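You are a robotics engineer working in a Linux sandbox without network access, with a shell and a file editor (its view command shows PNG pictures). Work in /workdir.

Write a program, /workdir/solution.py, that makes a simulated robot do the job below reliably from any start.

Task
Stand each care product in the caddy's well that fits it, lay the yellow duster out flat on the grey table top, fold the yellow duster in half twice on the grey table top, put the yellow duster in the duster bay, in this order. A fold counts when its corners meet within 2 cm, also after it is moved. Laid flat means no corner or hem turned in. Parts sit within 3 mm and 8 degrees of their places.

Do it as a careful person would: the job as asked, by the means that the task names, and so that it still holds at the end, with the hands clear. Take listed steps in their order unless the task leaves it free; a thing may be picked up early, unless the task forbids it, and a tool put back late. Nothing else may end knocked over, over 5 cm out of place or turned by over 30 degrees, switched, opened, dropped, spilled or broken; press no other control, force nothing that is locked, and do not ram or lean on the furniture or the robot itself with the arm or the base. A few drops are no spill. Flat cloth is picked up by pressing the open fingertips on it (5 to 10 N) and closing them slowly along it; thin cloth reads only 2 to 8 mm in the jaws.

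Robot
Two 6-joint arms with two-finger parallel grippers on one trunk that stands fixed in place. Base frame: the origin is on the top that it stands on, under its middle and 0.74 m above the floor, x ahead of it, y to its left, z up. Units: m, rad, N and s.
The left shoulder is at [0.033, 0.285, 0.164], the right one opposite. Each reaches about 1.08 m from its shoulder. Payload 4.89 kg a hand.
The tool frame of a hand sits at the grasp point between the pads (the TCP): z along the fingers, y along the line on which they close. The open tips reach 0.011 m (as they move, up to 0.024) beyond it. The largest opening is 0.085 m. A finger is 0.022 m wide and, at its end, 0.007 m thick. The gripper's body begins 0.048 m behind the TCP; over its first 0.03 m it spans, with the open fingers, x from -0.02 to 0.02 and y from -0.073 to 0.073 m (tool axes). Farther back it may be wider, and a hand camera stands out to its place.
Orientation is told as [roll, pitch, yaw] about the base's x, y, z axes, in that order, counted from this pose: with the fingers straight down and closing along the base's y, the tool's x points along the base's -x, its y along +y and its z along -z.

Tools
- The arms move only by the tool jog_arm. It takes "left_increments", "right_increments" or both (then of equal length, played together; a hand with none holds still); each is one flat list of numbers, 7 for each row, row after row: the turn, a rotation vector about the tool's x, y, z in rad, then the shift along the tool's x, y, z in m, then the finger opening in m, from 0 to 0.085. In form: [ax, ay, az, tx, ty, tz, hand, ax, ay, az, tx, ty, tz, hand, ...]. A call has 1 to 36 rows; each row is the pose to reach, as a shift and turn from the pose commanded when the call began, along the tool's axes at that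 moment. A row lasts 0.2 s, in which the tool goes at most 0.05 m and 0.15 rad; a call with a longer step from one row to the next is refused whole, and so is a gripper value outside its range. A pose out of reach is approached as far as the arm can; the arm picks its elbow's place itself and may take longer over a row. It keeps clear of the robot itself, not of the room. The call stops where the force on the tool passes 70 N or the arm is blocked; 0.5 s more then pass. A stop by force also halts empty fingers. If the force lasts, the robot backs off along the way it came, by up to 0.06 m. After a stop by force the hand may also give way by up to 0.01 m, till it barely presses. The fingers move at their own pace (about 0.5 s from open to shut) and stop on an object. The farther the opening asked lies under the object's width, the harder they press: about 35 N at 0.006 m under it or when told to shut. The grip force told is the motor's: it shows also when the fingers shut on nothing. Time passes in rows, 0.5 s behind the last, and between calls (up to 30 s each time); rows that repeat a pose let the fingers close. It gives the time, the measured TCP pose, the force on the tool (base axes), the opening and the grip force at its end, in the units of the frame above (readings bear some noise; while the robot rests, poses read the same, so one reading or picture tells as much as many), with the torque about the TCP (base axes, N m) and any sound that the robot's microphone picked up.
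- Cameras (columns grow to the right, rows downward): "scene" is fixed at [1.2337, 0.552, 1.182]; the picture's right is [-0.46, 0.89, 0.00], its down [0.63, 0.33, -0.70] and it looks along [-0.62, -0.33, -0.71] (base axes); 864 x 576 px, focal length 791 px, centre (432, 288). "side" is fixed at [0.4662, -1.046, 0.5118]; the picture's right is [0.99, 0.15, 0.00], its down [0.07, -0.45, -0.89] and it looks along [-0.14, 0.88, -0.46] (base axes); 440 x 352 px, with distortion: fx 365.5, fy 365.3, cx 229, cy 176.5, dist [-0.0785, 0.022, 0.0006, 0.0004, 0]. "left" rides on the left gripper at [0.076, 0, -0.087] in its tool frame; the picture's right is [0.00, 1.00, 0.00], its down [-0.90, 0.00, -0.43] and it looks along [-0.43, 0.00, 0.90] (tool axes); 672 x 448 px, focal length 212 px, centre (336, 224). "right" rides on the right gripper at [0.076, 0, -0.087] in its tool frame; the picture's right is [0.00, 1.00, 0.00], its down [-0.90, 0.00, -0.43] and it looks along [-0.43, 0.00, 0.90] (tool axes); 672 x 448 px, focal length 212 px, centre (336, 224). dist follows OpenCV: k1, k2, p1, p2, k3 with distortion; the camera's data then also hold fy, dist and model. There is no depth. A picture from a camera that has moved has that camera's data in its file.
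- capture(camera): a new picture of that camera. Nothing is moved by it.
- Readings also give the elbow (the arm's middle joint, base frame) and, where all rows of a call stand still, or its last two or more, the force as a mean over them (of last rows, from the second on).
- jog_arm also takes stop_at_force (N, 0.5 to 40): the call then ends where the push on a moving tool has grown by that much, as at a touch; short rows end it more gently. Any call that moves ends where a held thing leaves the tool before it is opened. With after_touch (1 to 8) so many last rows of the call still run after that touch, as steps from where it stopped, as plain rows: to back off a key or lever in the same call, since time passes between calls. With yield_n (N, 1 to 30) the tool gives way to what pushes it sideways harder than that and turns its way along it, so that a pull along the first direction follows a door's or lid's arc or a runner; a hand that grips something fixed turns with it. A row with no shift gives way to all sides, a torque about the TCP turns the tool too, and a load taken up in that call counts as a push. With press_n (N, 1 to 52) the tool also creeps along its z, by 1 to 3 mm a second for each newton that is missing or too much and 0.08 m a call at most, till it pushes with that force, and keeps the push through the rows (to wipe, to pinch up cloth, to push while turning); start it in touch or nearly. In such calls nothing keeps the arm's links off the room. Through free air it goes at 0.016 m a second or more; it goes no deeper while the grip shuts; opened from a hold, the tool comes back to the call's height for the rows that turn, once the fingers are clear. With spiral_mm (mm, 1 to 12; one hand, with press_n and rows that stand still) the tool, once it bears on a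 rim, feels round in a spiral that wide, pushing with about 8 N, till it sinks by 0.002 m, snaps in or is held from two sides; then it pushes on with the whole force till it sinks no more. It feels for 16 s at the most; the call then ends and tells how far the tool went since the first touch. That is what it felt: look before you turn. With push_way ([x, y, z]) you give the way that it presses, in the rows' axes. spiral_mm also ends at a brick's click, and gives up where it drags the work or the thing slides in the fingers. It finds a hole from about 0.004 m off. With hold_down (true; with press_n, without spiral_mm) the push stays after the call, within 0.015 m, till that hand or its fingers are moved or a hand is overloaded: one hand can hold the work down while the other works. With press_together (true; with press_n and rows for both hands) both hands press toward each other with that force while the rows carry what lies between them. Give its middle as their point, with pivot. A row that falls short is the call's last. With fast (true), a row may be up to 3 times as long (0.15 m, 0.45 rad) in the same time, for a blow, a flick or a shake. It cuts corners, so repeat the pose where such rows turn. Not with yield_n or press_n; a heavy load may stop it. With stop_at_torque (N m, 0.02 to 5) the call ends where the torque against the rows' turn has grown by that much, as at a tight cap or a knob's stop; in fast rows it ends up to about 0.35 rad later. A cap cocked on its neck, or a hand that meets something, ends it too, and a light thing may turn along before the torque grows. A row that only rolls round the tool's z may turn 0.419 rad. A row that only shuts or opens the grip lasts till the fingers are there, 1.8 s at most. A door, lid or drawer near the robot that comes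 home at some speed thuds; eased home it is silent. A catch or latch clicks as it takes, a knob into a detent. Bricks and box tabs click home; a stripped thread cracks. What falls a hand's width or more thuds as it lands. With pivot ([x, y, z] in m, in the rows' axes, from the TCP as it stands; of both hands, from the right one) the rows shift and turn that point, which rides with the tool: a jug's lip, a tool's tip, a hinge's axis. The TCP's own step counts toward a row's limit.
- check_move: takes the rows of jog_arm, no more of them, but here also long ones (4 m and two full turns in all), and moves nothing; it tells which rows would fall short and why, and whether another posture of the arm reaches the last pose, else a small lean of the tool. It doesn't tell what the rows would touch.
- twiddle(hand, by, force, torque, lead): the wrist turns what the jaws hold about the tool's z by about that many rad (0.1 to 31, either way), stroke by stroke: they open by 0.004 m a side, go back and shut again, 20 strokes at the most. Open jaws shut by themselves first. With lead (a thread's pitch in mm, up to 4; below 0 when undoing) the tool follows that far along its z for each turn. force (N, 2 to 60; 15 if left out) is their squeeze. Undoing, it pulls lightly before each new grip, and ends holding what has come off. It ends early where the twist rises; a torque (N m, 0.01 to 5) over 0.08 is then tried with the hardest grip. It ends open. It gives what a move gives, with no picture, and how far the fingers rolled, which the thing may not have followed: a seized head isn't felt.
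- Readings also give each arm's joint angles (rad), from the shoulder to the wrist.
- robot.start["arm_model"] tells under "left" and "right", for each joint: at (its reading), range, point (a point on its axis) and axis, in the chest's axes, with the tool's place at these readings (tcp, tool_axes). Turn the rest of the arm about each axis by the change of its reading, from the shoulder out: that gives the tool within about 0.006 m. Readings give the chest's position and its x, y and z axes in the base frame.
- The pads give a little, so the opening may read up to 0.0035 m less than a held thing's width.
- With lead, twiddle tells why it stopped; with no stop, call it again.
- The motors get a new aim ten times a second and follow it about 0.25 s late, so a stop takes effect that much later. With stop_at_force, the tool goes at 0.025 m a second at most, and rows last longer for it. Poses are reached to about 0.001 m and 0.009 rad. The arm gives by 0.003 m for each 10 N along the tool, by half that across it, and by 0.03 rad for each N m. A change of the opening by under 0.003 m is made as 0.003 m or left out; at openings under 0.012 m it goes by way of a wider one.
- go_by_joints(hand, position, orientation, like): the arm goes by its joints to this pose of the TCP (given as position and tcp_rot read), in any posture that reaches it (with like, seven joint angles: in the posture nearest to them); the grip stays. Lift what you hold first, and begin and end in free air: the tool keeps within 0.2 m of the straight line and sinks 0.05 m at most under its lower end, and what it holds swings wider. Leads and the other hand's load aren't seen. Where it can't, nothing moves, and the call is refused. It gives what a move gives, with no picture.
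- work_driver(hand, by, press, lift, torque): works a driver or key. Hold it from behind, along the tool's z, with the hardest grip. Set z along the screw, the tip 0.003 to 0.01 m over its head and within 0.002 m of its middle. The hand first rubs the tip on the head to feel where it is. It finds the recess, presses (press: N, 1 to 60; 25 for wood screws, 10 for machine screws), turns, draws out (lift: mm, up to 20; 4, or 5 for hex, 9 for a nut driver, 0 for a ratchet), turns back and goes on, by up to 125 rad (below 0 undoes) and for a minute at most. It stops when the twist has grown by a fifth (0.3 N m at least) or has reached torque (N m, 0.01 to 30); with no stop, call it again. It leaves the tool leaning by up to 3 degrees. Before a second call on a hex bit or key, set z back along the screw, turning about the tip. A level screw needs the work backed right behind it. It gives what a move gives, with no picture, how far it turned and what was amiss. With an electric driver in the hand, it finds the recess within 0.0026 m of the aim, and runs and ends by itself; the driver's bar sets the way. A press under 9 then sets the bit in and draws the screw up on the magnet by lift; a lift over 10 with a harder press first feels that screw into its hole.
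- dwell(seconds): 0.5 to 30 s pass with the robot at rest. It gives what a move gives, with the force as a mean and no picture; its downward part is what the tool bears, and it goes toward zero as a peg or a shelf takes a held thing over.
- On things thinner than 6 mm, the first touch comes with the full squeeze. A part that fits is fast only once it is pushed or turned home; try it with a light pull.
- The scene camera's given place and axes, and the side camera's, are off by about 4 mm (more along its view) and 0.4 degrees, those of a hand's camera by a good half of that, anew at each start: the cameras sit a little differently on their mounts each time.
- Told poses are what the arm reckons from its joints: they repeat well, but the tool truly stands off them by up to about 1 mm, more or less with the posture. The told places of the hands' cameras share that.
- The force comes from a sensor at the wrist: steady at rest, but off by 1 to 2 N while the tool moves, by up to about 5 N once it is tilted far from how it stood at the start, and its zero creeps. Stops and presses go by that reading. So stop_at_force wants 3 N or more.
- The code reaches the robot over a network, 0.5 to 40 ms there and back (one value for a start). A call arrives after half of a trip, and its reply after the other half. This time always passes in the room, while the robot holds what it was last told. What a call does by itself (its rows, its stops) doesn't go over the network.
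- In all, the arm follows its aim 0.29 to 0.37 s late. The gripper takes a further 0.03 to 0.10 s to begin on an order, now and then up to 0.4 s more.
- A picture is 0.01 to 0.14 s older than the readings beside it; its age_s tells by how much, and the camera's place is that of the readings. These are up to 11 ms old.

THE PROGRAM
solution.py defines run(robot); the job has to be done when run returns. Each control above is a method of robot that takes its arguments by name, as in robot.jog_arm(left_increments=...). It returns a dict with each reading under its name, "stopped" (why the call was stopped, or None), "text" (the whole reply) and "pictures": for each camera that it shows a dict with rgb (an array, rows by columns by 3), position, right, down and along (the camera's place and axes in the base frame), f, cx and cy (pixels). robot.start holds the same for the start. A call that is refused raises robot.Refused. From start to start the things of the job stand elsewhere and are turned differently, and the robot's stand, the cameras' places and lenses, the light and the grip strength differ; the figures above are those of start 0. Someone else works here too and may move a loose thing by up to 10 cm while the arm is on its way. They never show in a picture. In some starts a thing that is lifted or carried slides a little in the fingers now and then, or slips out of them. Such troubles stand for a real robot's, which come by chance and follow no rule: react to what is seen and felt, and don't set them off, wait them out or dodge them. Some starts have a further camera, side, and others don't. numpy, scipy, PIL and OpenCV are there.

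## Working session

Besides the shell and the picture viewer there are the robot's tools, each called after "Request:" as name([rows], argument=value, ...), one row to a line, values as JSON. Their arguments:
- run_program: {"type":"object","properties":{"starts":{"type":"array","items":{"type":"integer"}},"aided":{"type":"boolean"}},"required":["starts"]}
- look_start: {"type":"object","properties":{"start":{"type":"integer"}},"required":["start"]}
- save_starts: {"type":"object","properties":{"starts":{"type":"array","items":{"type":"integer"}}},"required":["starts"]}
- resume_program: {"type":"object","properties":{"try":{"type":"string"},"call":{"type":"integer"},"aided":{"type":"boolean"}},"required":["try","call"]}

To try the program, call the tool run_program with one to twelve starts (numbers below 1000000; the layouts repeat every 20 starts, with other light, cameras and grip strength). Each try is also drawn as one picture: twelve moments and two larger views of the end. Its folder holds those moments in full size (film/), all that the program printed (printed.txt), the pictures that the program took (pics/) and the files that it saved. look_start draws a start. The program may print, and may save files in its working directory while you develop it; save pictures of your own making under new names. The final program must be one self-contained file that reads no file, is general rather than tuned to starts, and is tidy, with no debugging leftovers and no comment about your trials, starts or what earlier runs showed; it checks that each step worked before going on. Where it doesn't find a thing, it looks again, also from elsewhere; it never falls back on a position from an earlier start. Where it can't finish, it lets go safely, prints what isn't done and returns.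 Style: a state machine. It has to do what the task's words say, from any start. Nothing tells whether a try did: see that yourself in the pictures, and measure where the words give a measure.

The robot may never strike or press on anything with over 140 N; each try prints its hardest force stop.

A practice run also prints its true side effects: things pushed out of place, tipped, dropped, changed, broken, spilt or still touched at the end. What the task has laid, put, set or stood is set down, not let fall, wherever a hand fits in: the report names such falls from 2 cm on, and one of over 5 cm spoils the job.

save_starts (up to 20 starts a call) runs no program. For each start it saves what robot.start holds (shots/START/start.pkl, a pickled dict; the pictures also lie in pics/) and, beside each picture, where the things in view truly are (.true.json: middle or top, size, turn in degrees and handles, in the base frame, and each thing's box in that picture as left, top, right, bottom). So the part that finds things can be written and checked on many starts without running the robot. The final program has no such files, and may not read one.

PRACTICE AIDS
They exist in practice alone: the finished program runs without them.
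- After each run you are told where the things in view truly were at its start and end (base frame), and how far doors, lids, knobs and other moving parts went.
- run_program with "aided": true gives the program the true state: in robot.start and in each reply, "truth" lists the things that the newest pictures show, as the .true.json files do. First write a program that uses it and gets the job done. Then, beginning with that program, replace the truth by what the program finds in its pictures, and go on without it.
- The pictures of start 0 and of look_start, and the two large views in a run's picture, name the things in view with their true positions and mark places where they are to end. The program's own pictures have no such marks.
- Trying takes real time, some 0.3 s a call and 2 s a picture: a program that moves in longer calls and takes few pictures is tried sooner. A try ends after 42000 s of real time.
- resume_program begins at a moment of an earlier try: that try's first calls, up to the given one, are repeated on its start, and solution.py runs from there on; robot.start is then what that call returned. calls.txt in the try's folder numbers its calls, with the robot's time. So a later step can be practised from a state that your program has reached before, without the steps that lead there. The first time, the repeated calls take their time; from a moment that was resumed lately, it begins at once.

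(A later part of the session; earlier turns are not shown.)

```bash
cd /workdir && cat src/00_head.py src/30_motion.py src/44_outline.py
```

```text
"""Stand seven care products in their wells, then spread, fold and stow a duster.

The job is a state machine (class Job, at the end). Below it lie a model of the
two arms, a motion layer, and the picture analysis for caddy, products and cloth.

A pose is the array [x, y, z, yaw, pitch, roll] of a hand's grasp point in the
base frame. Its yaw is not wrapped: it stays within half a turn of the arm's
heading, so that a straight line between two poses never winds up the wrist.
"""
import itertools
import math
import time
from collections import Counter, deque
from dataclasses import dataclass, replace
from enum import Enum, auto
from functools import cached_property

import cv2
import numpy as np
from scipy import ndimage
from scipy.spatial.transform import Rotation

HANDS = ("left", "right")
OTHER = {"left": "right", "right": "left"}
UP = np.array([0.0, 0.0, 1.0])
OPEN = 0.085


class Trouble(Exception):
    """A step has not worked; the state machine decides how to go on."""


def norm(v):
    return np.linalg.norm(v, axis=-1)


def unit(v):
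    v = np.asarray(v, float)
    return v / np.maximum(norm(v), 1e-9)[..., None]


def dot(a, b):
    return (a * b).sum(-1)


def wrap(angle, period=2 * math.pi):
    return (angle + period / 2) % period - period / 2


def bearing(v):
    v = np.asarray(v)
    return np.arctan2(v[..., 1], v[..., 0])


def direction(angle):
    return np.stack([np.cos(angle), np.sin(angle)], -1)


def across(v):
    """The plane vector v turned left by a right angle."""
    return np.stack([-v[..., 1], v[..., 0]], -1)


def at_height(xy, z):
    xy = np.asarray(xy, float)[..., :2]
    return np.concatenate([xy, np.broadcast_to(z, xy.shape[:-1])[..., None]], -1)


# ---------------------------------------------------------------- moving

ROWS_PER_CALL, ROW_SHIFT, ROW_TURN = 36, 0.045, 0.135
OWN_MARGIN, ARMS_MARGIN = 0.012, 0.02
GIVE_PER_NEWTON = 0.0003
PARKING = {"left": make_pose([[0.50, 0.50, 0.40]]),
           "right": make_pose([[0.50, -0.50, 0.40], [0.53, -0.42, 0.40], [0.56, -0.34, 0.40], [0.58, -0.26, 0.40]])}


def row_count(a, b, step=ROW_SHIFT):
    turn = Rotation.from_matrix(tool_axes(a).T @ tool_axes(b)).magnitude()
    turn = max(turn, norm(b[3:] - a[3:]))
    return max(1, math.ceil(norm(b[:3] - a[:3]) / step - 1e-6), math.ceil(turn / ROW_TURN))


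def traced(poses, step=ROW_SHIFT):
    """All rows along straight lines through these poses, the first included."""
    lines = [np.linspace(a, b, row_count(a, b, step) + 1)[1:] for a, b in zip(poses, poses[1:])]
    return np.concatenate([np.asarray(poses[:1], float)] + lines)


class Hands:
    """Drives the two hands and keeps track of what they were told."""

    def __init__(self, robot):
        self.robot = robot
        self.arm = {hand: Arm(robot.start, hand) for hand in HANDS}
        self.reading = dict(robot.start)
        self.aim = {hand: self.pose(hand) for hand in HANDS}
        self.opening = {hand: min(self.width(hand), OPEN) for hand in HANDS}
        self.parked = {hand: PARKING[hand][0] for hand in HANDS}
        self.load = dict.fromkeys(HANDS)
        self.out_of_reach = []

    def pose(self, hand):
        roll, pitch, yaw = self.reading[f"{hand}_tcp_rot"]
        return self.arm[hand].unwound(make_pose(self.reading[f"{hand}_position"], yaw, pitch, roll))

    def width(self, hand):
        return self.reading[f"{hand}_width"]

    def body(self, hand, pose=None):
        return self.arm[hand].body(self.aim[hand] if pose is None else pose, self.opening[hand])

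    def call(self, name, **arguments):
        try:
            reply = getattr(self.robot, name)(**arguments)
        except self.robot.Refused as refusal:
            raise Trouble(f"{name} was refused: {refusal}") from refusal
        self.reading.update(reply)
        return reply

    def increments(self, hand, poses, openings):
        axes = tool_axes(self.aim[hand])
        turns = Rotation.from_matrix(axes.T @ tool_axes(poses)).as_rotvec()
        shifts = (poses[:, :3] - self.aim[hand][:3]) @ axes
        return np.column_stack([turns, shifts, np.clip(openings, 0, OPEN)]).ravel().tolist()

    def play(self, rows, openings=None, **options):
        """Play rows of poses for one hand or both; tells why they stopped, or None."""
        count = len(next(iter(rows.values())))
        openings = {hand: np.broadcast_to((openings or {}).get(hand, self.opening[hand]), count)
                    for hand in rows}
        for first in range(0, count, ROWS_PER_CALL):
            part = slice(first, first + ROWS_PER_CALL)
            lists = {f"{hand}_increments": self.increments(hand, np.asarray(poses[part]), openings[hand][part])
                     for hand, poses in rows.items()}
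            stopped = self.call("jog_arm", **lists, **options)["stopped"]
            for hand, poses in rows.items():
                self.aim[hand], self.opening[hand] = np.array(poses[part][-1]), float(openings[hand][part][-1])
                self.follow(hand, 0.0 if stopped or "press_n" in options else 0.006)
                push = options.get("press_n", 0.0) * tool_axes(self.aim[hand]) @ options.get("push_way", UP)
                self.aim[hand][:3] += GIVE_PER_NEWTON * push
            if stopped:
                return stopped
        return None

    def follow(self, hand, tolerance):
        """Take the aim from the readings where the rows no longer tell it."""
        pose = self.pose(hand)
        if norm(pose[3:] - self.aim[hand][3:]) > 0.03:
            self.aim[hand] = pose
        elif norm(pose[:3] - self.aim[hand][:3]) >= tolerance:
            self.aim[hand][:3] = pose[:3]

    def move(self, paths, step=ROW_SHIFT, openings=None, **options):
        """Go through lists of poses, the hands in step; tells why it stopped, or None."""
        paths = {hand: [self.aim[hand], *np.reshape(path, (-1, 6))] for hand, path in paths.items()}
        rows = {hand: [] for hand in paths}
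        for leg in range(1, max(map(len, paths.values()))):
            ends = {hand: (path[min(leg, len(path)) - 1], path[min(leg, len(path) - 1)])
                    for hand, path in paths.items()}
            count = max(row_count(a, b, step) for a, b in ends.values())
            for hand, (a, b) in ends.items():
                rows[hand] += list(np.linspace(a, b, count + 1)[1:])
        return self.play(rows, openings, **options)

    def go(self, paths, step=ROW_SHIFT, openings=None):
        """A move through free air, which has to arrive."""
        stopped = self.move(paths, step, openings)
        if stopped:
            raise Trouble(stopped)
        for hand, path in paths.items():
            goal = np.reshape(path, (-1, 6))[-1]
            if norm(self.pose(hand)[:3] - goal[:3]) > 0.012 or norm(self.pose(hand)[3:] - goal[3:]) > 0.06:
                self.out_of_reach.append((hand, goal))
                raise Trouble(f"the {hand} hand fell short")

    def grip(self, openings):
        return self.play({hand: [self.aim[hand]] for hand in openings}, openings)

    def rise(self, height):
        """Draw each hand that is lower straight up to this height."""
        for hand in HANDS:
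            if self.aim[hand][2] < height - 0.005:
                self.move({hand: moved(self.aim[hand], z=height)})

    def reachable(self, hand, poses):
        """Which poses are not like one that this hand has fallen short of."""
        fine = np.ones(poses.shape[:-1], bool)
        for goal in (goal for tried, goal in self.out_of_reach if tried == hand):
            off = poses - goal
            fine &= (norm(off[..., :3]) > 0.04) | (np.abs(off[..., 3]) > 0.45) | (norm(off[..., 4:]) > 0.12)
        return fine

    def gap(self, hand, poses, opening, things, other=None):
        """The room that each pose leaves; below zero it must not be used."""
        body = self.arm[hand].body(poses, opening)
        balls = whole(body)
        gaps = [own_gap(body) - OWN_MARGIN, room_gap(balls, things),
                ball_gap(balls, whole(self.body(OTHER[hand], other))) - ARMS_MARGIN]
        if self.load[hand] is not None:
            gaps.append(room_gap(carried(self.load[hand], poses), things))
        return np.minimum.reduce(gaps)

    def route(self, hand, goal, things, lowest=0.0):
        """The shortest of a few simple ways to a pose that keeps clear, or None."""
        start, ways = self.aim[hand], [[goal]]
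        for z in (0.0, 0.16, 0.22, 0.32, 0.42):
            z = max(z, start[2], goal[2], lowest)
            first, last = moved(start, z=z), moved(goal, z=z)
            ways.append([first, last, goal])
            for x, share in itertools.product((0.36, 0.48), (0.15, 0.5, 0.85)):
                via = first + share * (last - first)
                via[0] = max(via[0], x)
                ways += [[via, goal], [first, via, last, goal]]
        ends = self.gap(hand, np.array([start, goal]), self.opening[hand], things)
        for way in sorted(ways, key=lambda way: len(traced([start] + way))):
            poses = traced([start] + way, 0.02)
            travelled = np.minimum(norm(poses[:, :2] - start[:2]), norm(poses[:, :2] - goal[:2]))
            needed = np.minimum(0.012, min(ends[0], max(ends[1], 0.0)) - 0.001 + 0.3 * travelled)
            if poses[travelled > 0.001, 2].min(initial=1.0) >= lowest - 1e-6:
                if (self.gap(hand, poses, self.opening[hand], things) >= needed).all():
                    return way
        return None

    def travel(self, hand, goal, things, opening=None, lowest=0.0):
        goal = self.arm[hand].unwound(goal)
        way = self.route(hand, goal, things, lowest)
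        if way is None:
            self.out_of_reach.append((hand, goal))
            raise Trouble(f"no clear way for the {hand} hand")
        self.go({hand: way}, openings=None if opening is None else {hand: opening})

    def choose_parking(self, things):
        for hand, poses in PARKING.items():
            gaps = room_gap(whole(self.body(hand, poses)), things)
            self.parked[hand] = poses[np.argmax(np.minimum(gaps, 0.015))]

    def arrange(self, goals, things, openings=None, lowest=0.0):
        """Bring the hands to these poses and park a hand that has none: together if that is clear, else in turn."""
        goals = {hand: self.arm[hand].unwound(goals.get(hand, self.parked[hand])) for hand in HANDS}
        openings = {hand: (openings or {}).get(hand, OPEN) for hand in HANDS}
        count = max(row_count(self.aim[hand], goals[hand], 0.02) for hand in HANDS)
        lines = {hand: np.linspace(self.aim[hand], goals[hand], count + 1) for hand in HANDS}
        gaps = [self.gap(hand, lines[hand], max(openings[hand], self.opening[hand]), things, lines[OTHER[hand]])
                for hand in HANDS]
        if np.min(gaps) > 0.008 and min(line[:, 2].min() for line in lines.values()) >= lowest:
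            self.go(goals, openings=openings)
            return
        waiting = [hand for hand in HANDS if norm(self.aim[hand] - goals[hand]) > 0.005]
        if len(waiting) == 2 and all(self.route(hand, goals[hand], things, lowest) is None for hand in HANDS):
            for hand in sorted(HANDS, key=lambda hand: self.route(hand, self.parked[hand], things, lowest) is None):
                self.travel(hand, self.parked[hand], things, lowest=lowest)
        waiting.sort(key=lambda hand: (self.route(hand, goals[hand], things, lowest) is None, -goals[hand][2]))
        for hand in waiting:
            self.travel(hand, goals[hand], things, openings[hand], lowest)
        if any(abs(openings[hand] - self.opening[hand]) > 0.002 for hand in HANDS):
            self.grip(openings)


# ---------------------------------------------------------------- seeing the duster

SIDE = 0.32
MAP_CORNER, MAP_CELL, MAP_SHAPE = np.array([0.0, -0.66]), 0.0015, (440, 880)
MAP = MAP_CORNER + MAP_CELL * np.stack(np.indices(MAP_SHAPE), -1)


def disc(radius):
    size = 2 * round(radius / MAP_CELL) + 1
    return cv2.getStructuringElement(cv2.MORPH_ELLIPSE, (size, size))


@dataclass
class Corner:
    """A corner of an outline with its two edges, as directions and straight lengths."""
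    place: np.ndarray
    edges: np.ndarray
    lengths: np.ndarray

    @property
    def angle(self):
        return math.acos(np.clip(self.edges[0] @ self.edges[1], -1, 1))

    @property
    def inward(self):
        return unit(self.edges.sum(0))


class Outline:
    """The duster's outline on the table, counterclockwise in even steps."""
    STEP = 0.002

    def __init__(self, mask, unseen):
        contour = max(cv2.findContours(np.uint8(mask), cv2.RETR_EXTERNAL, cv2.CHAIN_APPROX_NONE)[0], key=len)
        cells = contour[:, 0, ::-1]
        line = ndimage.gaussian_filter1d(MAP_CORNER + MAP_CELL * cells, 1.0, axis=0, mode="wrap")
        line = np.vstack([line, line[:1]])
        way = np.concatenate([[0], np.cumsum(norm(np.diff(line, axis=0)))])
        steps = np.arange(0, way[-1], self.STEP)
        self.points = np.stack([np.interp(steps, way, line[:, k]) for k in range(2)], -1)
        if dot(across(self.points), np.roll(self.points, -1, 0)).sum() < 0:
            self.points = self.points[::-1]
        self.area = mask.sum() * MAP_CELL ** 2
        self.middle = MAP[mask].mean(0)
        self.cut = cv2.dilate(np.uint8(unseen), disc(0.004))[tuple(cells.T)].mean()
        self.corners = self.find_corners()

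    def run(self, index, first, last):
        """The points from first to last (m) along the outline, counted from one of them."""
        steps = np.arange(round(abs(first) / self.STEP), round(abs(last) / self.STEP) + 1)
        return self.points[(index + int(np.sign(last)) * steps) % len(self.points)]

    def edge(self, index, way):
        """The straight edge that leaves a point: a point on it, its direction and its length."""
        near = self.run(index, 0.008, way * 0.04)
        heading = unit(near[-4:].mean(0) - near[:4].mean(0))
        points = self.run(index, 0.0, way * 1.6 * SIDE)
        chords = unit(points[5:] - points[0])
        bulge = np.tril(np.abs(across(chords) @ (points[5:] - points[0]).T)).max(1)
        bent = np.flatnonzero(bulge > 0.004 + 0.035 * norm(points[5:] - points[0]))
        end = points[5:][bent[0] - 1 if len(bent) else -1]
        return near.mean(0), heading, norm(end - points[0])

    def find_corners(self):
        reach = round(0.016 / self.STEP)
        ahead, behind = (np.roll(self.points, k, 0) - self.points for k in (-reach, reach))
        bend = wrap(bearing(ahead) - bearing(-behind))
        peaks = (bend == ndimage.maximum_filter1d(bend, 2 * reach + 1, mode="wrap")) & (bend > 0.5)
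        corners = []
        for index in np.flatnonzero(peaks):
            (a, u, m), (b, v, n) = self.edge(index, 1), self.edge(index, -1)
            place = self.points[index]
            if abs(across(u) @ v) > 0.5:
                crossing = a + u * (across(b - a) @ v) / (across(u) @ v)
                place = crossing if norm(crossing - place) < 0.006 else place
            corners.append(Corner(place, np.array([u, v]), np.array([m, n])))
        return corners

    def distance(self, points):
        """How far points lie outside the outline."""
        contour = np.float32(self.points)
        return np.array([-cv2.pointPolygonTest(contour, (float(x), float(y)), True) for x, y in points])

    def inward(self, point):
        """The direction from a point of the outline into the cloth."""
        around = direction(np.arange(36) * math.pi / 18)
        return unit(around[self.distance(point + 0.04 * around) < 0].sum(0) + 0.01 * (self.middle - point))

    @cached_property
    def frame(self):
        """The corners, counterclockwise, between the four straight lines that follow the outline best."""
        corners = cv2.boxPoints(cv2.minAreaRect(np.float32(self.points))).astype(float)
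        if across(corners[1] - corners[0]) @ (corners[2] - corners[1]) < 0:
            corners = corners[::-1]
        normals, offsets = [], []
        for a, b in zip(corners, np.roll(corners, -1, 0)):
            along, inside = np.array([unit(b - a), across(unit(b - a))]) @ (self.points - (a + b) / 2).T
            near = (np.abs(along) < 0.4 * norm(b - a)) & (inside < 0.04)
            slope, offset = np.polyfit(along[near], inside[near], 1) if near.sum() > 20 else (0.0, 0.0)
            normals.append(across(unit(b - a)) - np.clip(slope, -0.3, 0.3) * unit(b - a))
            offsets.append(normals[-1] @ (a + b) / 2 + offset)
        return np.array([np.linalg.solve([normals[i - 1], normals[i]], [offsets[i - 1], offsets[i]]) for i in range(4)])

    @property
    def sides(self):
        return norm(np.roll(self.frame, -1, 0) - self.frame)

    @property
    def dent(self):
        """How far the cloth falls short of its frame, as it does at a turned-in corner."""
        return self.distance(np.linspace(self.frame, np.roll(self.frame, -1, 0), 20).reshape(-1, 2)).max()


class TableMap:
    """Finds the duster from above, and remembers the yellow paint marks that it must ignore."""

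    def __init__(self):
        self.marks = np.zeros(MAP_SHAPE, bool)

    @staticmethod
    def yellow(picture, caddy, points):
        """Which of these points look like the duster, and which are in view."""
        over_caddy = caddy.footprint(points) < 0.015
        pixels = picture.project(at_height(points, np.where(over_caddy, BAY_FLOOR + 0.004, 0.002)))
        colour = sampled(picture.colour, pixels)
        seen = picture.sees(pixels) & (norm(points - caddy.to_base((-0.02, 0, 0))[:2]) > 0.07)
        return seen & (yellowness(colour) > np.where(over_caddy, 0.38, 0.29)) & (colour[..., 0] > 0.3), seen

    def outline(self, picture, caddy):
        yellow, seen = self.yellow(picture, caddy, MAP)
        yellow = cv2.morphologyEx(np.uint8(yellow), cv2.MORPH_OPEN, disc(0.0015)) > 0
        labels, count = ndimage.label(yellow & ~self.marks)
        sizes = np.bincount(labels.ravel())[1:]
        if not count or sizes.max() * MAP_CELL ** 2 < 0.008:
            return None
        cloth = ndimage.binary_fill_holes(labels == 1 + sizes.argmax())
        apart = seen & (cv2.dilate(np.uint8(cloth), disc(0.02)) == 0) & (caddy.footprint(MAP) > 0.015)
        self.marks[apart] = cv2.dilate(np.uint8(yellow & apart), disc(0.003))[apart] > 0
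        cloth |= yellow & self.marks & (cv2.morphologyEx(np.uint8(cloth), cv2.MORPH_CLOSE, disc(0.12)) > 0)
        return Outline(cloth, ~seen)
```

```bash
cd /workdir && cat exp/dev.py exp/res.py exp/xlib.py exp/x1.py exp/x3.py exp/x4.py
```

```text
# ======== development wrapper
import pickle, os, re, traceback
LOGF=open('log.txt','a'); TRUTH={}; D=dict(n=0,state='start',tag='',t=0.0,calls=0)
START=int((re.findall(r'start(\d+)',os.getcwd()) or [0])[-1])
def fmt(x):
    if isinstance(x,(np.ndarray,float,np.floating)): return str(np.round(x,4).tolist())
    if isinstance(x,Product): return '%s@%s y%.2f t%.2f'%(x.kind.name,fmt(x.origin),x.yaw,x.tilt)
    if isinstance(x,Kind): return x.name
    if isinstance(x,(list,tuple)): return '['+', '.join(map(fmt,x))+']'
    return str(x)
def log(*a): LOGF.write('[%.1f c%d] '%(D['t'],D['calls'])+' '.join(map(fmt,a))+'\n'); LOGF.flush()
def print(*a): log('PRINT',*a); __import__('builtins').print(*a)
NAMES={'beeswax tin':'beeswax tin','paint pot':'touch-up paint pot','filler stick':'wax filler stick','scratch pen':'scratch pen','glue bottle':'glue bottle','oil bottle':'oak oil bottle','wax brush':'wax brush'}
_call=Hands.call
def call(H,name,**a):
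    r=_call(H,name,**a); D['t']=H.reading['time']; D['calls']+=1
    for t in r.get('truth') or []: TRUTH[t['name']]=t
    if name=='capture':
        cam=a['camera']; p=dict(r['pictures'][cam]); D['n']+=1; tag=(D['state']+('_'+D['tag'] if D['tag'] else '')).replace(' ','_')
        arms=joined(*(whole(H.arm[h].body(H.pose(h),min(max(H.width(h),0),OPEN))) for h in HANDS))
        p.update(cam=cam,tag=tag,truth=dict(TRUTH),poses={h:H.pose(h) for h in HANDS},widths={h:H.width(h) for h in HANDS},time=D['t'],arms=arms,mount=JOB.scene.mounts.get(cam),marks=None)
        p['png']=cv2.imencode('.png',p.pop('rgb')[:,:,::-1])[1]
        pickle.dump(p,open('cap_%03d_%s.pkl'%(D['n'],tag),'wb')); log('  cap',D['n'],cam,tag)
    elif name=='jog_arm':
        hs=[h for h in HANDS if h+'_increments' in a]; o={k:v for k,v in a.items() if 'increments' not in k}
        log('  jog',len(a[hs[0]+'_increments'])//7,o or '',r['stopped'] or '',*[x for h in hs for x in (h[0],H.pose(h),'w',float(H.width(h)),'F',np.round(H.reading[h+'_wrist_force'],1))])
    return r
Hands.call=call
def snap(cam,tag):
    D['tag']=tag; JOB.hands.call('capture',camera=cam); D['tag']=''
def traced_fn(owner,name,show):
    f=getattr(owner,name) if owner else globals()[name]
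    def g(*a,**k):
        t=time.process_time(); r=f(*a,**k); s=show(r,*a)
        if s is not None: log(' ',name,'%.1fs'%(time.process_time()-t),*s)
        return r
    setattr(owner,name,g) if owner else globals().__setitem__(name,g)
def truth_of(kind):
    t=TRUTH.get(NAMES[kind.name]); return t and (t['centre'],t['foot_top_z'],t['tilt'])
traced_fn(Scene,'note',lambda r,s,p:(p,'true',truth_of(p.kind)))
traced_fn(Scene,'forget',lambda r,s,k:None)
traced_fn(Scene,'find',lambda r,s,*a:(a[1:],'missing',s.missing))
traced_fn(Scene,'refit_caddy',lambda r,s,*a:(r,s.caddy.origin,s.caddy.yaw))
traced_fn(None,'calibrate',lambda r,*a:(r[0].origin,r[1]*1000,r[2]))
traced_fn(None,'find_table',lambda r,*a:(r,))
traced_fn(None,'fit_held',lambda r,*a:(r[0],r[1],'true',truth_of(r[1].kind)))
traced_fn(None,'plan_transfer',lambda r,*a:(a[1].kind,r and (r.cost,r.hand,r.lean,r.pick,r.place)))
traced_fn(ProductSteps,'locate',lambda r,s,p,*a:(p,'->',r))
traced_fn(Scene,'review',lambda r,s,*a:('missing',s.missing) if s.missing else None)
traced_fn(None,'best_plan',lambda r,*a:(r and [(h,p.place,p.inward,p.lean,q[2],q[-1]) for h,(p,q) in r.items()],))
traced_fn(DusterSteps,'changed',lambda r,*a:(float(r),))
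traced_fn(DusterSteps,'draw_taut',lambda r,s:(list(r.values()),) if len(r)>1 else None)
traced_fn(DusterSteps,'lies_flat',lambda r,*a:(r,))
def show_outline(o,*a):
    d=TRUTH.get('yellow duster',{})
    if not o: return (None,)
    c=np.array(d.get('own_corners',np.zeros((4,3))))
    return ('area %.3f cut %.2f'%(o.area/SIDE**2,o.cut),'sides',(o.sides*1000).round(),'dent',round(o.dent*1000),'corners',[(k.place.round(3),round(math.degrees(k.angle))) for k in o.corners],'TRUE',d.get('lies_open'),d.get('top_z'),c,'pairs',(np.sort(norm(c[:,None]-c)[np.triu_indices(4,1)])*1000).round())
traced_fn(DusterSteps,'find',show_outline)
traced_fn(DusterSteps,'next_to_unfold',lambda r,s,*a:(r.name,[float(h[0]) for h in s.hems()[:3]]))
_fw=DusterSteps.folded_well
def folded_well(s,o):
    r=_fw(s,o); c=np.array(TRUTH['yellow duster']['own_corners']); d=np.sort(norm(c[:,None]-c)[np.triu_indices(4,1)]); gap=d[1] if s.folds==1 else d[-1]
    log('FOLDED?',s.folds,r,'gap',round(gap*1000),(c-c.mean(0))*1000); return gap<.03
if os.path.exists('/workdir/exp/TRUST_TRUTH'): DusterSteps.folded_well=folded_well
_step=Job.step
def step(job,state):
    D['state']=state.name.lower(); log('STATE',state.name)
    try: return _step(job,state)
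    except Exception:
        log('CRASH',traceback.format_exc()); D['crashes']=D.get('crashes',0)+1
        if D['crashes']>3: return State.FINISH
        return State.RECOVER_PRODUCT if state in job.product_steps else State.RECOVER_DUSTER
Job.step=step
_lay=DusterSteps.lay; _withdraw=DusterSteps.withdraw
def lay(s,lacking):
    if D['state'] in ('fold','stow'): snap('scene','hanging')
    _lay(s,lacking)
    if D['state'] in ('fold','stow'):
        for h in s.plan: snap(h,'laid')
def withdraw(s):
    hs=list(s.plan); r=_withdraw(s)
    return r
DusterSteps.lay=lay; DusterSteps.withdraw=withdraw
def run(robot):
    global JOB
    for t in robot.start.get('truth') or []: TRUTH[t['name']]=t
    JOB=Job(robot); JOB.run(); D['state']='end'; snap('scene','')
# resume harness: SRC names the run that tells caddy, table and mounts
import glob
class Wrapped:
    def __init__(s,robot):
        s.r=robot; s.Refused=robot.Refused; s.start=dict(robot.start)
        o=pickle.load(open('/workdir/shots/%d/start.pkl'%(START%20),'rb'))
        for key in o:
            if key not in s.start: s.start[key]=o[key]
    def __getattr__(s,n): return getattr(s.r,n)
def restore(robot,src,folds=0,crease=None,expected=None):
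    global JOB
    JOB=Job(Wrapped(robot)); sc=JOB.scene; L=open('/workdir/runs/%s/log.txt'%src).read().splitlines()
    t=[l for l in L if ' find_table ' in l][-1]; sc.table=np.array(eval(t[t.index('[['):]))
    t=[l for l in L if 'refit_caddy' in l][-1].split('s ',1)[1].split(' ',1)[1]; sc.caddy=Caddy(np.array(eval(t[:t.index(']')+1])),float(t.split()[-1]))
    for f in sorted(glob.glob('/workdir/runs/%s/cap_*.pkl'%src))[20:60]:
        c=pickle.load(open(f,'rb'))
        if c['cam'] in HANDS: sc.mounts[c['cam']]=c['mount']
    sc.seated=list(KINDS); d=JOB.duster; d.folds=folds; d.crease=None if crease is None else np.array(crease,float); d.expected=expected
    D['t']=JOB.hands.reading['time']; log('RESTORED',sc.caddy.origin,sc.caddy.yaw,sc.table,sc.mounts)
    return JOB
def go_on(state,until=99):
    for _ in range(until):
        if state is State.FINISH: break
        state=JOB.step(state)
    return state
def side(tag):
    for cam in ('scene','side'):
        try: snap(cam,tag)
        except Trouble: D['tag']=''
def variant():
    q=open('/workdir/exp/queue.txt').read().split('\n'); open('/workdir/exp/queue.txt','w').write('\n'.join(q[1:])); log('VARIANT',q[0]); return eval('dict(%s)'%q[0])
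V={}
def both(tag):
    if V.get('pics'):
        for h in JOB.duster.plan: snap(h,tag)
def release_hem(s):
    hands, outward = s.hands, {hand: s.outward(hand) for hand in s.plan}; F=V.get('force',6.0)
    both('landed')
    hands.go({hand: moved(hands.aim[hand], (*-0.016 * outward[hand], -0.013)) for hand in outward}, 0.01)
    both('tucked')
    shares, common = np.array([0, 0, 0.25, 0.5, 0.75, 1]), np.mean(list(outward.values()), 0)
    hands.play({hand: [moved(hands.aim[hand], share * (0.016 * way + 0.006 * common)) for share in shares] for hand, way in outward.items()}, press_n=F)
    both('drawn')
    rows, openings = {}, {}
    for hand, way in outward.items():
        openings[hand] = np.clip(np.arange(-1, 11) / 8, 0, 1) * (s.plan[hand][0].opening + 0.002)
        rows[hand] = np.array([moved(hands.aim[hand], (*opening * .5*way, tip_length(opening) - TIP)) for opening in openings[hand]])
    hands.play(rows, openings, press_n=F)
    both('opened')
    V['pics']=max(V.get('pics',0)-1,0)
    return s.withdraw()
DusterSteps.release_hem=release_hem
def smooth(s,a,b,depth=.004,pull=.05,apart=.008,force=5):
    D['state']='smooth'; log('STATE SMOOTH'); hands=s.hands; things=s.scene.things(); along=unit(b-a); body=across(along); pinches=[]
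    for c,w in ((a,along),(b,-along)):
        line=c+.010*w+np.arange(-.02,.04,.001)[:,None]*body; p=line[np.argmax(s.outline.distance(line)<0)]+depth*body
        pinches.append(Pinch(p,body,0.0,False,way=np.array([[*(p-pull*body-apart*w),0,0,0]])))
    plan=best_plan(hands,[(0,pinches)],things)
    hands.arrange({h:q[0] for h,(_,q) in plan.items()},things,dict.fromkeys(plan,0.0)); s.plan=plan
    hands.go({h:moved(q[1],(0,0,.003)) for h,(_,q) in plan.items()})
    f=np.clip(np.arange(-2,7)/6,0,1)[:,None]
    hands.play({h:hands.aim[h]+f*(q[3]-q[2]) for h,(_,q) in plan.items()},press_n=force)
    s.expected=s.withdraw()+.16*body
def hem_towards(s,way):
    fr=s.outline.frame; n=np.roll(fr,-1,0); i=np.argmin(across(unit(n-fr))@way); return fr[i],n[i]
def look(s):
    D['state']='inspect'; log('STATE INSPECT'); s.outline=s.find(); s.expected=s.outline.middle; return s.lies_flat(s.outline)
def variant():
    q=open('/workdir/exp/queue.txt').read().split('\n'); open('/workdir/exp/queue.txt','w').write('\n'.join(q[1:])); log('VARIANT',q[0]); return eval('dict(%s)'%q[0])
V={}
def both(tag):
    if V.get('pics'):
        for h in JOB.duster.plan: snap(h,tag)
def release_hem(s):
    hands, outward = s.hands, {hand: s.outward(hand) for hand in s.plan}; F=V.get('force',6.0)
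    both('landed')
    hands.go({hand: moved(hands.aim[hand], (*-0.016 * outward[hand], -0.013)) for hand in outward}, 0.01)
    both('tucked')
    shares, common = np.array([0, 0, 0.25, 0.5, 0.75, 1]), np.mean(list(outward.values()), 0)
    hands.play({hand: [moved(hands.aim[hand], share * (0.016 * way + 0.006 * common)) for share in shares] for hand, way in outward.items()}, press_n=F)
    both('drawn')
    rows, openings = {}, {}
    for hand, way in outward.items():
        openings[hand] = np.clip(np.arange(-1, 11) / 8, 0, 1) * (s.plan[hand][0].opening + 0.002)
        rows[hand] = np.array([moved(hands.aim[hand], (*opening * .5*way, tip_length(opening) - TIP)) for opening in openings[hand]])
    hands.play(rows, openings, press_n=F)
    both('opened')
    V['pics']=max(V.get('pics',0)-1,0)
    return s.withdraw()
DusterSteps.release_hem=release_hem
def smooth(s,a,b,depth=.004,pull=.05,apart=.008,force=5):
    D['state']='smooth'; log('STATE SMOOTH'); hands=s.hands; things=s.scene.things(); along=unit(b-a); body=across(along); pinches=[]
    for c,w in ((a,along),(b,-along)):
        line=c+.010*w+np.arange(-.02,.04,.001)[:,None]*body; p=line[np.argmax(s.outline.distance(line)<0)]+depth*body
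        pinches.append(Pinch(p,body,0.0,False,way=np.array([[*(p-pull*body-apart*w),0,0,0]])))
    plan=best_plan(hands,[(0,pinches)],things)
    hands.arrange({h:q[0] for h,(_,q) in plan.items()},things,dict.fromkeys(plan,0.0)); s.plan=plan
    hands.go({h:moved(q[1],(0,0,.003)) for h,(_,q) in plan.items()})
    f=np.clip(np.arange(-2,7)/6,0,1)[:,None]
    hands.play({h:hands.aim[h]+f*(q[3]-q[2]) for h,(_,q) in plan.items()},press_n=force)
    s.expected=s.withdraw()+.16*body
def hem_towards(s,way):
    fr=s.outline.frame; n=np.roll(fr,-1,0); i=np.argmin(across(unit(n-fr))@way); return fr[i],n[i]
def look(s):
    D['state']='inspect'; log('STATE INSPECT'); s.outline=s.find(); s.expected=s.outline.middle; return s.lies_flat(s.outline)
def run(robot):
    V.update(variant()); restore(robot,'016_start4'); s=JOB.duster; H=s.hands; D['state']='spread'
    H.opening=dict.fromkeys(HANDS,0.0)
    s.plan={h:(Pinch(np.zeros(2),np.array([1.,0]),way=np.zeros((1,5))),None) for h in HANDS}; s.heading=np.array([-1.,0]); s.moves=[State.SPREAD]
    s.expected=s.release_hem()-.11*s.heading; look(s)
    for act in V.get('acts',''):
        if act=='+': smooth(s,*hem_towards(s,np.array([1.,0])))
        if act=='-': smooth(s,*hem_towards(s,np.array([-1.,0])))
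        if act=='S': JOB.step(State.SPREAD)
        if act=='F': JOB.step(State.FOLD)
        look(s)
def corners(): return np.array(TRUTH['yellow duster']['own_corners'])
def report(tag,c0=None):
    c=corners(); d=norm(c[:,None]-c); log('RESULT',tag,'gap',round(d.max()*1000),((c-(c.mean(0)*[1,1,0] if c0 is None else c0))*1000).round().astype(int).tolist())
_sweep=DusterSteps.sweep
def sweep(s):
    global PINCH_FORCE
    PINCH_FORCE=V.get('force',7) if D['state']=='fold' and s.folds==1 else V.get('stow',7) if D['state']=='stow' else 7
    c0=corners(); _sweep(s); snap(next(iter(s.plan)),'pinched'); report('pinched w %s'%[round(s.hands.width(h)*1000,1) for h in s.plan],c0)
DusterSteps.sweep=sweep
def run(robot):
    V.update(variant()); restore(robot,'016_start4',1,(1,0),np.array([.365,0.])); s=JOB.duster; H=s.hands; look(s)
    JOB.step(State.FOLD); look(s); report('folded')
    if 'stow' in V: JOB.step(State.STOW); look(s); report('stowed')
_folds=Workspace.folds
def folds(s,*a):
    b=V.get('b2' if JOB.duster.folds else 'b1',0)
    for c,ps in _folds(s,*a): yield c,[replace(p,place=p.place+b*p.inward) for p in ps]
Workspace.folds=folds
def run(robot):
    V.update(variant())
    if 'b1' in V:
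        restore(robot,'016_start4'); s=JOB.duster; s.expected=np.array([.324,0.]); look(s); JOB.step(State.FOLD); look(s); report('fold1')
    else:
        restore(robot,'016_start4',1,(1,0),np.array([.365,0.])); s=JOB.duster; look(s)
    JOB.step(State.FOLD); look(s); report('folded')
    if 'stow' in V: JOB.step(State.STOW); look(s); report('stowed')
```

```bash
cd /workdir && cat src/10_arms.py src/60_scene.py src/50_plan.py
```

```text
# ---------------------------------------------------------------- the arms

UPPER_ARM, FOREARM, WRIST_LINK, TOOL_LENGTH = 0.425, 0.392, 0.1, 0.242
SHOULDER_SIDE, FOREARM_SIDE, WRIST_SIDE = 0.138, 0.007, 0.134
WRIST_TURN = 2.95
FINGERS_DOWN = np.diag([-1.0, 1.0, -1.0])
MAST = [((0.0, 0.0, 0.03), (-0.02, 0.0, 0.09), 3, 0.048),
        ((-0.02, 0.0, 0.10), (-0.24, 0.0, 1.0), 24, 0.030)]


def make_pose(place, yaw=0.0, pitch=0.0, roll=0.0):
    place = np.asarray(place, float)
    parts = np.broadcast_arrays(place[..., 0], place[..., 1], place[..., 2], yaw, pitch, roll)
    return np.stack(parts, -1)


def moved(pose, shift=(0.0, 0.0, 0.0), z=None):
    pose = np.array(pose, float)
    pose[..., :len(shift)] += shift
    if z is not None:
        pose[..., 2] = z
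    return pose


def tool_axes(pose):
    pose = np.asarray(pose, float)
    turn = Rotation.from_euler("ZYX", pose.reshape(-1, 6)[:, 3:]).as_matrix()
    return (turn @ FINGERS_DOWN).reshape(pose.shape[:-1] + (3, 3))


def tip_length(opening):
    """How far the fingertips reach beyond the grasp point."""
    return math.sqrt(0.0571 ** 2 - (opening / 2 - 0.0049) ** 2) - 0.0325


def strung(links):
    """Balls (centres, radii) along links given as (start, end, count, radius)."""
    centres = [np.linspace(a, b, n, axis=-2) for a, b, n, _ in links]
    radii = [np.full(n, r) for _, _, n, r in links]
    return np.concatenate(centres, -2), np.concatenate(radii)


def joined(*balls):
    return np.concatenate([c for c, _ in balls], -2), np.concatenate([r for _, r in balls])


def ball_gap(a, b):
    """The least distance between two sets of balls."""
    (p, r), (q, s) = a, b
    square = dot(p, p)[..., None] + dot(q, q)[..., None, :] - 2 * p @ np.swapaxes(q, -1, -2)
    return (np.sqrt(np.maximum(square, 0)) - r[:, None] - s).min((-1, -2))


def carried(balls, pose):
    """Balls given in the tool frame, with the tool at this pose."""
    return pose[..., None, :3] + balls[0] @ np.swapaxes(tool_axes(pose), -1, -2), balls[1]


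def bottom(balls):
    return (balls[0][..., 2] - balls[1]).min(-1)


def finger_balls(opening):
    """Both fingers with their links, in the tool frame."""
    half, tip = opening / 2, tip_length(opening)
    knuckle = (0.055 + 0.008 * opening / OPEN, -0.063 - 0.024 * opening / OPEN)
    links = []
    for x, y in itertools.product((-1, 1), repeat=2):
        pad, joint = y * (half + 0.0035), (0.007 * x, y * (half + 0.024), tip - 0.051)
        links += [((0.007 * x, pad, tip - 0.004), (0.007 * x, pad, tip - 0.034), 4, 0.005),
                  ((0.007 * x, y * (half + 0.010), tip - 0.040), joint, 2, 0.009),
                  (joint, (0.007 * x, y * knuckle[0], knuckle[1]), 3, 0.011),
                  ((0.013 * x, y * (half + 0.008), tip - 0.046), (0.013 * x, y * 0.014, -0.075), 3, 0.008)]
    return strung(links)


PALM = strung([((0, -0.028, -0.068), (0, 0.028, -0.068), 3, 0.021),
               ((0, 0, -0.105), (0, 0, -0.20), 4, 0.042),
               ((-0.046, -0.01, -0.092), (-0.046, 0.01, -0.092), 2, 0.022),
               ((0.055, 0, -0.108), (0.080, 0, -0.094), 2, 0.020)])


class Arm:
    """Closed-form kinematics of one arm, elbow up, for one pose or many."""

    def __init__(self, start, hand):
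        self.foot = np.add(start["chest position"], start["arm_model"][hand]["point"][0])
        self.inward = -1.0 if hand == "left" else 1.0

    def heading(self, pose):
        wrist = pose[..., :3] - TOOL_LENGTH * tool_axes(pose)[..., 2] - self.foot
        side = np.arcsin(WRIST_SIDE / np.maximum(norm(wrist[..., :2]), WRIST_SIDE))
        return bearing(wrist) - self.inward * side

    def unwound(self, pose):
        pose = np.array(pose, float)
        heading = self.heading(pose)
        pose[..., 3] = heading + wrap(pose[..., 3] - heading)
        return pose

    def body(self, pose, opening):
        """The arm's parts as balls, and the slack (m) left to its reach and joints."""
        pose = np.asarray(pose, float)
        axes, heading = tool_axes(pose), self.heading(pose)
        fingers = axes[..., 2]
        ahead = at_height(direction(heading), 0.0)
        side = self.inward * np.cross(UP, ahead)
        link = unit(np.cross(fingers, self.inward * side))
        wrist = pose[..., :3] - TOOL_LENGTH * fingers
        bend = wrist - WRIST_LINK * link
        out, high = dot(bend - self.foot, ahead), bend[..., 2] - self.foot[2]
        span = np.hypot(out, high)
        cosine = (UPPER_ARM ** 2 + span ** 2 - FOREARM ** 2) / (2 * UPPER_ARM * np.maximum(span, 1e-3))
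        lean = np.arctan2(out, high) - np.arccos(np.clip(cosine, -1, 1))
        foot = np.broadcast_to(self.foot, ahead.shape)
        elbow = foot + UPPER_ARM * (np.sin(lean)[..., None] * ahead + np.cos(lean)[..., None] * UP)
        end = bend - (WRIST_SIDE - FOREARM_SIDE) * side
        slack = np.minimum.reduce([
            UPPER_ARM + FOREARM - 0.006 - span, span - 0.14, 0.2 * (lean + 1.55),
            norm((wrist - self.foot)[..., :2]) - WRIST_SIDE - 0.015,
            0.2 * (WRIST_TURN - np.abs(pose[..., 3] - heading))])
        return {
            "slack": slack,
            "fingers": carried(finger_balls(opening), pose),
            "palm": carried(PALM, pose),
            "wrist": strung([(wrist, wrist - 0.02 * fingers, 2, 0.046),
                             (wrist, bend - 0.02 * link, 4, 0.044),
                             (bend, end - 0.02 * side, 4, 0.044)]),
            "forearm": strung([(end, elbow + FOREARM_SIDE * side, 10, 0.047)]),
            "trunk": strung([(foot - 0.15 * UP, foot - 0.11 * UP, 2, 0.076),
                             (foot - 0.06 * UP, foot + 0.02 * UP, 3, 0.064),
                             (foot, foot + 0.165 * side, 5, 0.064),
                             (foot + SHOULDER_SIDE * side, elbow + SHOULDER_SIDE * side, 11, 0.056),
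                             (elbow, elbow + 0.165 * side, 4, 0.064)]),
        }


def whole(body):
    return joined(*(body[part] for part in ("fingers", "palm", "wrist", "forearm", "trunk")))


def own_gap(body):
    """The room that an arm keeps from its limits, from itself, from the mast and from the table."""
    hand = joined(body["fingers"], body["palm"])
    return np.minimum.reduce([body["slack"] + 0.02, ball_gap(joined(hand, body["wrist"]), body["trunk"]),
                              ball_gap(hand, body["forearm"]), ball_gap(whole(body), strung(MAST)),
                              bottom(body["fingers"]) + 0.04, bottom(joined(body["palm"], body["wrist"])) + 0.005])


# ---------------------------------------------------------------- what is known of the table

SURE, DOUBTFUL, GONE = 0.32, 0.22, 0.12
CALM = 0.25


class Scene:
    """Takes the pictures and keeps track of table, caddy and products."""

    def __init__(self, hands):
        self.hands = hands
        self.mounts = {hand: np.zeros(6) for hand in HANDS}
        self.recent = deque(maxlen=8)
        self.table = self.caddy = None
        self.loose, self.last_seen = {}, {}
        self.seated, self.given_up, self.mistaken = [], [], []

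    def products(self, without=None):
        seats = [self.caddy.seat(kind) for kind in self.seated]
        return [product for product in seats + list(self.loose.values()) if product.kind != without]

    def things(self, without=None):
        return [self.caddy] + self.products(without) if self.caddy else []

    @property
    def missing(self):
        return [kind for kind in KINDS if kind not in (*self.loose, *self.seated, *self.given_up)]

    def note(self, product):
        kind = product.kind
        self.forget(kind)
        self.last_seen[kind] = product.middle
        if product.upright and norm(product.origin - self.caddy.seat(kind).origin) < 0.0045:
            self.seated.append(kind)
        else:
            self.loose[kind] = product

    def forget(self, kind):
        self.loose.pop(kind, None)
        self.seated = [other for other in self.seated if other != kind]

    def see(self, hand):
        """A picture from a hand's camera, once the arm has come to rest."""
        hands = self.hands
        time.sleep(CALM)
        shot = hands.call("capture", camera=hand)["pictures"][hand]
        arms = [hands.arm[arm].body(hands.pose(arm), np.clip(hands.width(arm), 0, OPEN)) for arm in HANDS]
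        self.recent.append(Picture(shot, joined(*map(whole, arms)), self.mounts[hand]))
        return self.recent[-1]

    def look_at(self, target, distance, choice=0):
        """Look down on a point with whichever hand can; choice picks another side to look from."""
        hands, things = self.hands, self.things()
        for hand in sorted(HANDS, key=lambda hand: abs(target[1] - 0.08 - hands.arm[hand].foot[1])):
            poses = view_poses(hands, hand, target, distance, things)
            if choice:
                poses = poses[np.abs(poses[:, 4]) > 0.1]
            if len(poses):
                hands.arrange({hand: poses[3 * choice % len(poses)]}, things)
                return self.see(hand)
        raise Trouble("no pose to look from")

    def calibrate(self, hand):
        """Look at the caddy from several sides, which tells how the hand's camera is mounted."""
        hands, things = self.hands, self.things()
        poses = view_poses(hands, hand, self.caddy.to_base(BLOCK_TOP * UP), 0.19, things)
        pictures = []
        while len(poses) and len(pictures) < 3:
            pose, poses = poses[0], poses[np.abs(wrap(poses[:, 3] - poses[0, 3])) > 1.2]
            poses = poses[np.argsort(np.abs(poses[:, 4]) + 0.2 * np.abs(poses[:, 3] - pose[3]))]
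            try:
                hands.arrange({hand: pose}, things, lowest=0.09)
            except Trouble:
                continue
            pictures.append(self.see(hand))
        if len(pictures) > 1:
            caddy, mount, met = calibrate(pictures, self.caddy)
            if met > 0.65:
                self.caddy, self.mounts[hand] = caddy, mount

    def refit_caddy(self, picture, held=()):
        """Fit the caddy to a picture, and search for it if it has been moved; tells whether it showed."""
        caddy, met = fit_caddy([picture], self.caddy, self.products() + list(held))
        if met < 0.55:
            caddy, met = find_caddy([picture], held)
            caddy, met = fit_caddy([picture], caddy, [*map(caddy.seat, self.seated), *held])
        if met >= 0.55:
            self.caddy = caddy
        return met >= 0.55

    def places(self, pictures):
        """Points of the table and the caddy that a product could rest on, as far as they are in view."""
        places = spread_out(*(np.arange(low + 0.01, high, 0.005) for low, high in self.table.T))
        places = places[np.any([picture.sees(picture.project(places)) & (norm(places - picture.place) < 0.6)
                                for picture in pictures], 0)]
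        on_block = self.caddy.distance(at_height(places, 0.02)) < 0
        places[:, 2] = np.where(on_block, BLOCK_TOP, np.where(self.caddy.footprint(places) < 0, BAY_FLOOR, 0))
        return places

    def find(self, pictures, tilt=0.0, rise=0.0, slack=0.0):
        """Look in these pictures for the missing products, resting with this tilt."""
        if not self.missing:
            return
        places, found = self.places(pictures) + rise * UP, []
        wells = np.array([self.caddy.seat(kind).origin for kind in KINDS])
        for kind in self.missing:
            for score, product in sightings(pictures, kind, np.vstack([places, wells]), tilt, self.products(), slack):
                mistakes = sum(old.kind == kind and norm(old.middle - product.middle) < 0.02 for old in self.mistaken)
                found.append((score - 0.06 * mistakes, product))
        for score, product in sorted(found, key=lambda pair: -pair[0]):
            vacant = all(other.distance(product.middle) > 0.004 for other in self.products())
            if score > SURE + 0.04 * slack and vacant and product.kind in self.missing:
                self.note(product)

    def review(self, picture):
        """Check the products that a picture shows plainly, and forget those that are no longer there."""
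        for product in self.products():
            others = self.products(product.kind)
            if product.upright and in_plain_view(picture, product, others):
                score, fitted = rated([picture], product, others)
                if score < (GONE if product.kind in self.seated else DOUBTFUL):
                    self.forget(product.kind)
                elif product.kind in self.loose and norm(fitted.origin - product.origin) > 0.005:
                    self.note(fitted)

    def bare(self, spot, radius):
        """Whether the newest picture of a spot on the table shows no cloth there."""
        points = spot + at_height(radius * np.array([0.5, 1.0])[:, None, None] * direction(np.arange(12) * math.pi / 6), 0.0)
        for picture in reversed(self.recent):
            pixels = picture.project(points)
            if picture.sees(pixels).all():
                return (yellowness(sampled(picture.colour, pixels)) < 0.25).all()
        return False

    def free_spots(self, product):
        """Places on the table to stand a product for a while, the handiest first."""
        spots = spread_out(np.arange(0.24, self.table[1, 0] - 0.08, 0.04), np.arange(-0.42, 0.2, 0.04))
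        room = room_gap((spots[:, None] + 0.02 * UP, np.array([product.kind.radius])), self.things(product.kind))
        costs = (norm(spots[:, :2] - (0.36, -0.12)) + 0.5 * norm(spots[:, :2] - product.middle[:2])
                 + 5 * np.maximum(0.08 - room, 0))
        if product.upright and product.origin[2] < 0.003:
            costs[norm(spots - product.origin) < 0.06] = np.inf
        order = [i for i in np.argsort(costs) if room[i] > 0.03 and np.isfinite(costs[i])]
        bare = (spots[i] for i in order if self.bare(spots[i], product.kind.radius + 0.015))
        return [Product(product.kind, spot) for spot in itertools.islice(bare, 8)]


# ---------------------------------------------------------------- planning looks and grips

CAMERA = np.array([0.076, 0.0, -0.087])
STANDING_LEANS = (0.0, -0.2, 0.26, -0.35, 0.45, 0.7, 0.95)
FALLEN_LEANS = (-0.65, 0.95, -0.5, 1.1, -0.8, 0.8, 1.25, -0.3, 0.5, 0.0)
PAD_INSET, PICK_PLAY, PLACE_PLAY = 0.010, 0.028, 0.010


def view_poses(hands, hand, target, distance, things):
    """The poses from which a hand's camera looks down on a point from this far, the plainest first."""
    yaws, pitches = (grid.ravel() for grid in np.meshgrid(np.arange(12) * math.pi / 6, (0, -0.3, 0.3, -0.55, 0.55)))
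    poses = make_pose([0, 0, 0], yaws, pitches)
    poses[:, :3] = target - tool_axes(poses) @ (CAMERA + distance * unit([-0.15, 0, 1]))
    poses = hands.arm[hand].unwound(poses)
    clear = hands.gap(hand, poses, OPEN, things, hands.parked[OTHER[hand]]) > 0.015
    poses = poses[clear & hands.reachable(hand, poses)]
    return poses[np.argsort(np.abs(poses[:, 4]) + 0.1 * np.abs(poses[:, 3]))]


def grip_pose(product, yaw, lean):
    """The pose that has the pads on a product at its grip height, the hand leaning from its axis."""
    kind = product.kind
    pitch = lean + product.tilt * np.cos(yaw - product.yaw)
    pose = make_pose(product.point(kind.grip_height), yaw, pitch)
    tip_above_table = pose[..., 2] - PAD_INSET * np.cos(pitch) - 0.011 * np.abs(np.sin(pitch))
    pose[..., 2] += np.maximum(0.002 - tip_above_table, 0)
    pose[..., :3] -= (tip_length(kind.width) - PAD_INSET) * tool_axes(pose)[..., 2]
    return pose


def hover_rise(product):
    kind = product.kind
    return 0.035 + (kind.height - kind.grip_height if product.upright else kind.radius + 0.02)


@dataclass
class Grip:
    """How a product sits in a hand: its foot in the tool frame, and the hand's lean from its axis."""
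    kind: Kind
    foot: np.ndarray
    lean: float

    @classmethod
    def of(cls, product, pose):
        foot = (product.origin - pose[:3]) @ tool_axes(pose)
        return cls(product.kind, foot, pose[4] - product.tilt * math.cos(pose[3] - product.yaw))

    def product(self, pose):
        return Product(self.kind, pose[:3] + tool_axes(pose) @ self.foot, pose[3], pose[4] - self.lean)

    def pose(self, foot, yaw):
        """The hand's pose that has the product upright on this point."""
        pose = make_pose(foot, yaw, self.lean)
        pose[..., :3] -= tool_axes(pose) @ self.foot
        return pose

    @property
    def balls(self):
        axis = -np.array([-math.sin(self.lean), 0, math.cos(self.lean)])
        radius = self.kind.radius * (1.3 if self.kind.square else 1.0)
        return strung([(self.foot + 0.5 * radius * axis, self.foot + (self.kind.height - 0.5 * radius) * axis, 8, radius)])


@dataclass
class Transfer:
    cost: float
    hand: str
    product: Product
    goal: Product
    lean: float
    pick: np.ndarray
    place: np.ndarray


def best_hold(hands, hand, product, lean, play, things):
    """The best (cost, pose) for reaching down to a product, or None."""
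    kind = product.kind
    count = 2 if not product.upright else 4 if kind.square else 24
    poses = hands.arm[hand].unwound(grip_pose(product, product.yaw + np.arange(count) * 2 * math.pi / count, lean))
    poses = poses[np.abs(poses[:, 4]) < 1.3]
    if not len(poses):
        return None
    column = np.array([moved(poses, (0, 0, rise)) for rise in (0.0, 0.02, 0.04, 0.065, 0.095, 0.125)])
    gaps = hands.gap(hand, column, min(OPEN, kind.width + play), things, hands.parked[OTHER[hand]]).min(0)
    costs = np.maximum(0.014 - gaps, 0) * 150 + 0.15 * np.abs(poses[:, 3]) + 2.0 * np.abs(poses[:, 4])
    costs[(gaps < 0.002) | ~hands.reachable(hand, column).all(0)] = np.inf
    best = np.argmin(costs)
    return (costs[best], poses[best]) if np.isfinite(costs[best]) else None


def plan_transfer(hands, product, goals, things):
    """The best Transfer of a product to the first of these goals that it can be brought to, or None."""
    picks = {}
    for goal in goals:
        plans = []
        for lean, hand in itertools.product(STANDING_LEANS if product.upright else FALLEN_LEANS, HANDS):
            if product.upright and plans and min(plan.cost for plan in plans) < 4.0 * abs(lean):
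                break
            if (lean, hand) not in picks:
                picks[lean, hand] = (best_hold(hands, hand, product, lean, PICK_PLAY, things)
                                     or best_hold(hands, hand, product, lean, PLACE_PLAY, things))
            pick = picks[lean, hand]
            place = pick and best_hold(hands, hand, goal, lean, PLACE_PLAY, things)
            if place:
                change = 0.0 if norm(hands.aim[OTHER[hand]] - hands.parked[OTHER[hand]]) < 0.05 else 0.4
                plans.append(Transfer(pick[0] + place[0] + change, hand, product, goal, lean, pick[1], place[1]))
        if plans:
            return min(plans, key=lambda plan: plan.cost)
    return None


def roomy_opening(hands, hand, pose, kind, things):
    """As wide an opening for reaching round a product as its neighbours allow."""
    column = np.array([moved(pose, (0, 0, rise)) for rise in (0.0, 0.02, 0.04)])
    for play in np.linspace(PICK_PLAY, PLACE_PLAY, 4):
        opening = min(OPEN, kind.width + play)
        if hands.gap(hand, column, opening, things, hands.parked[OTHER[hand]]).min() > 0.002:
            break
    return opening
```

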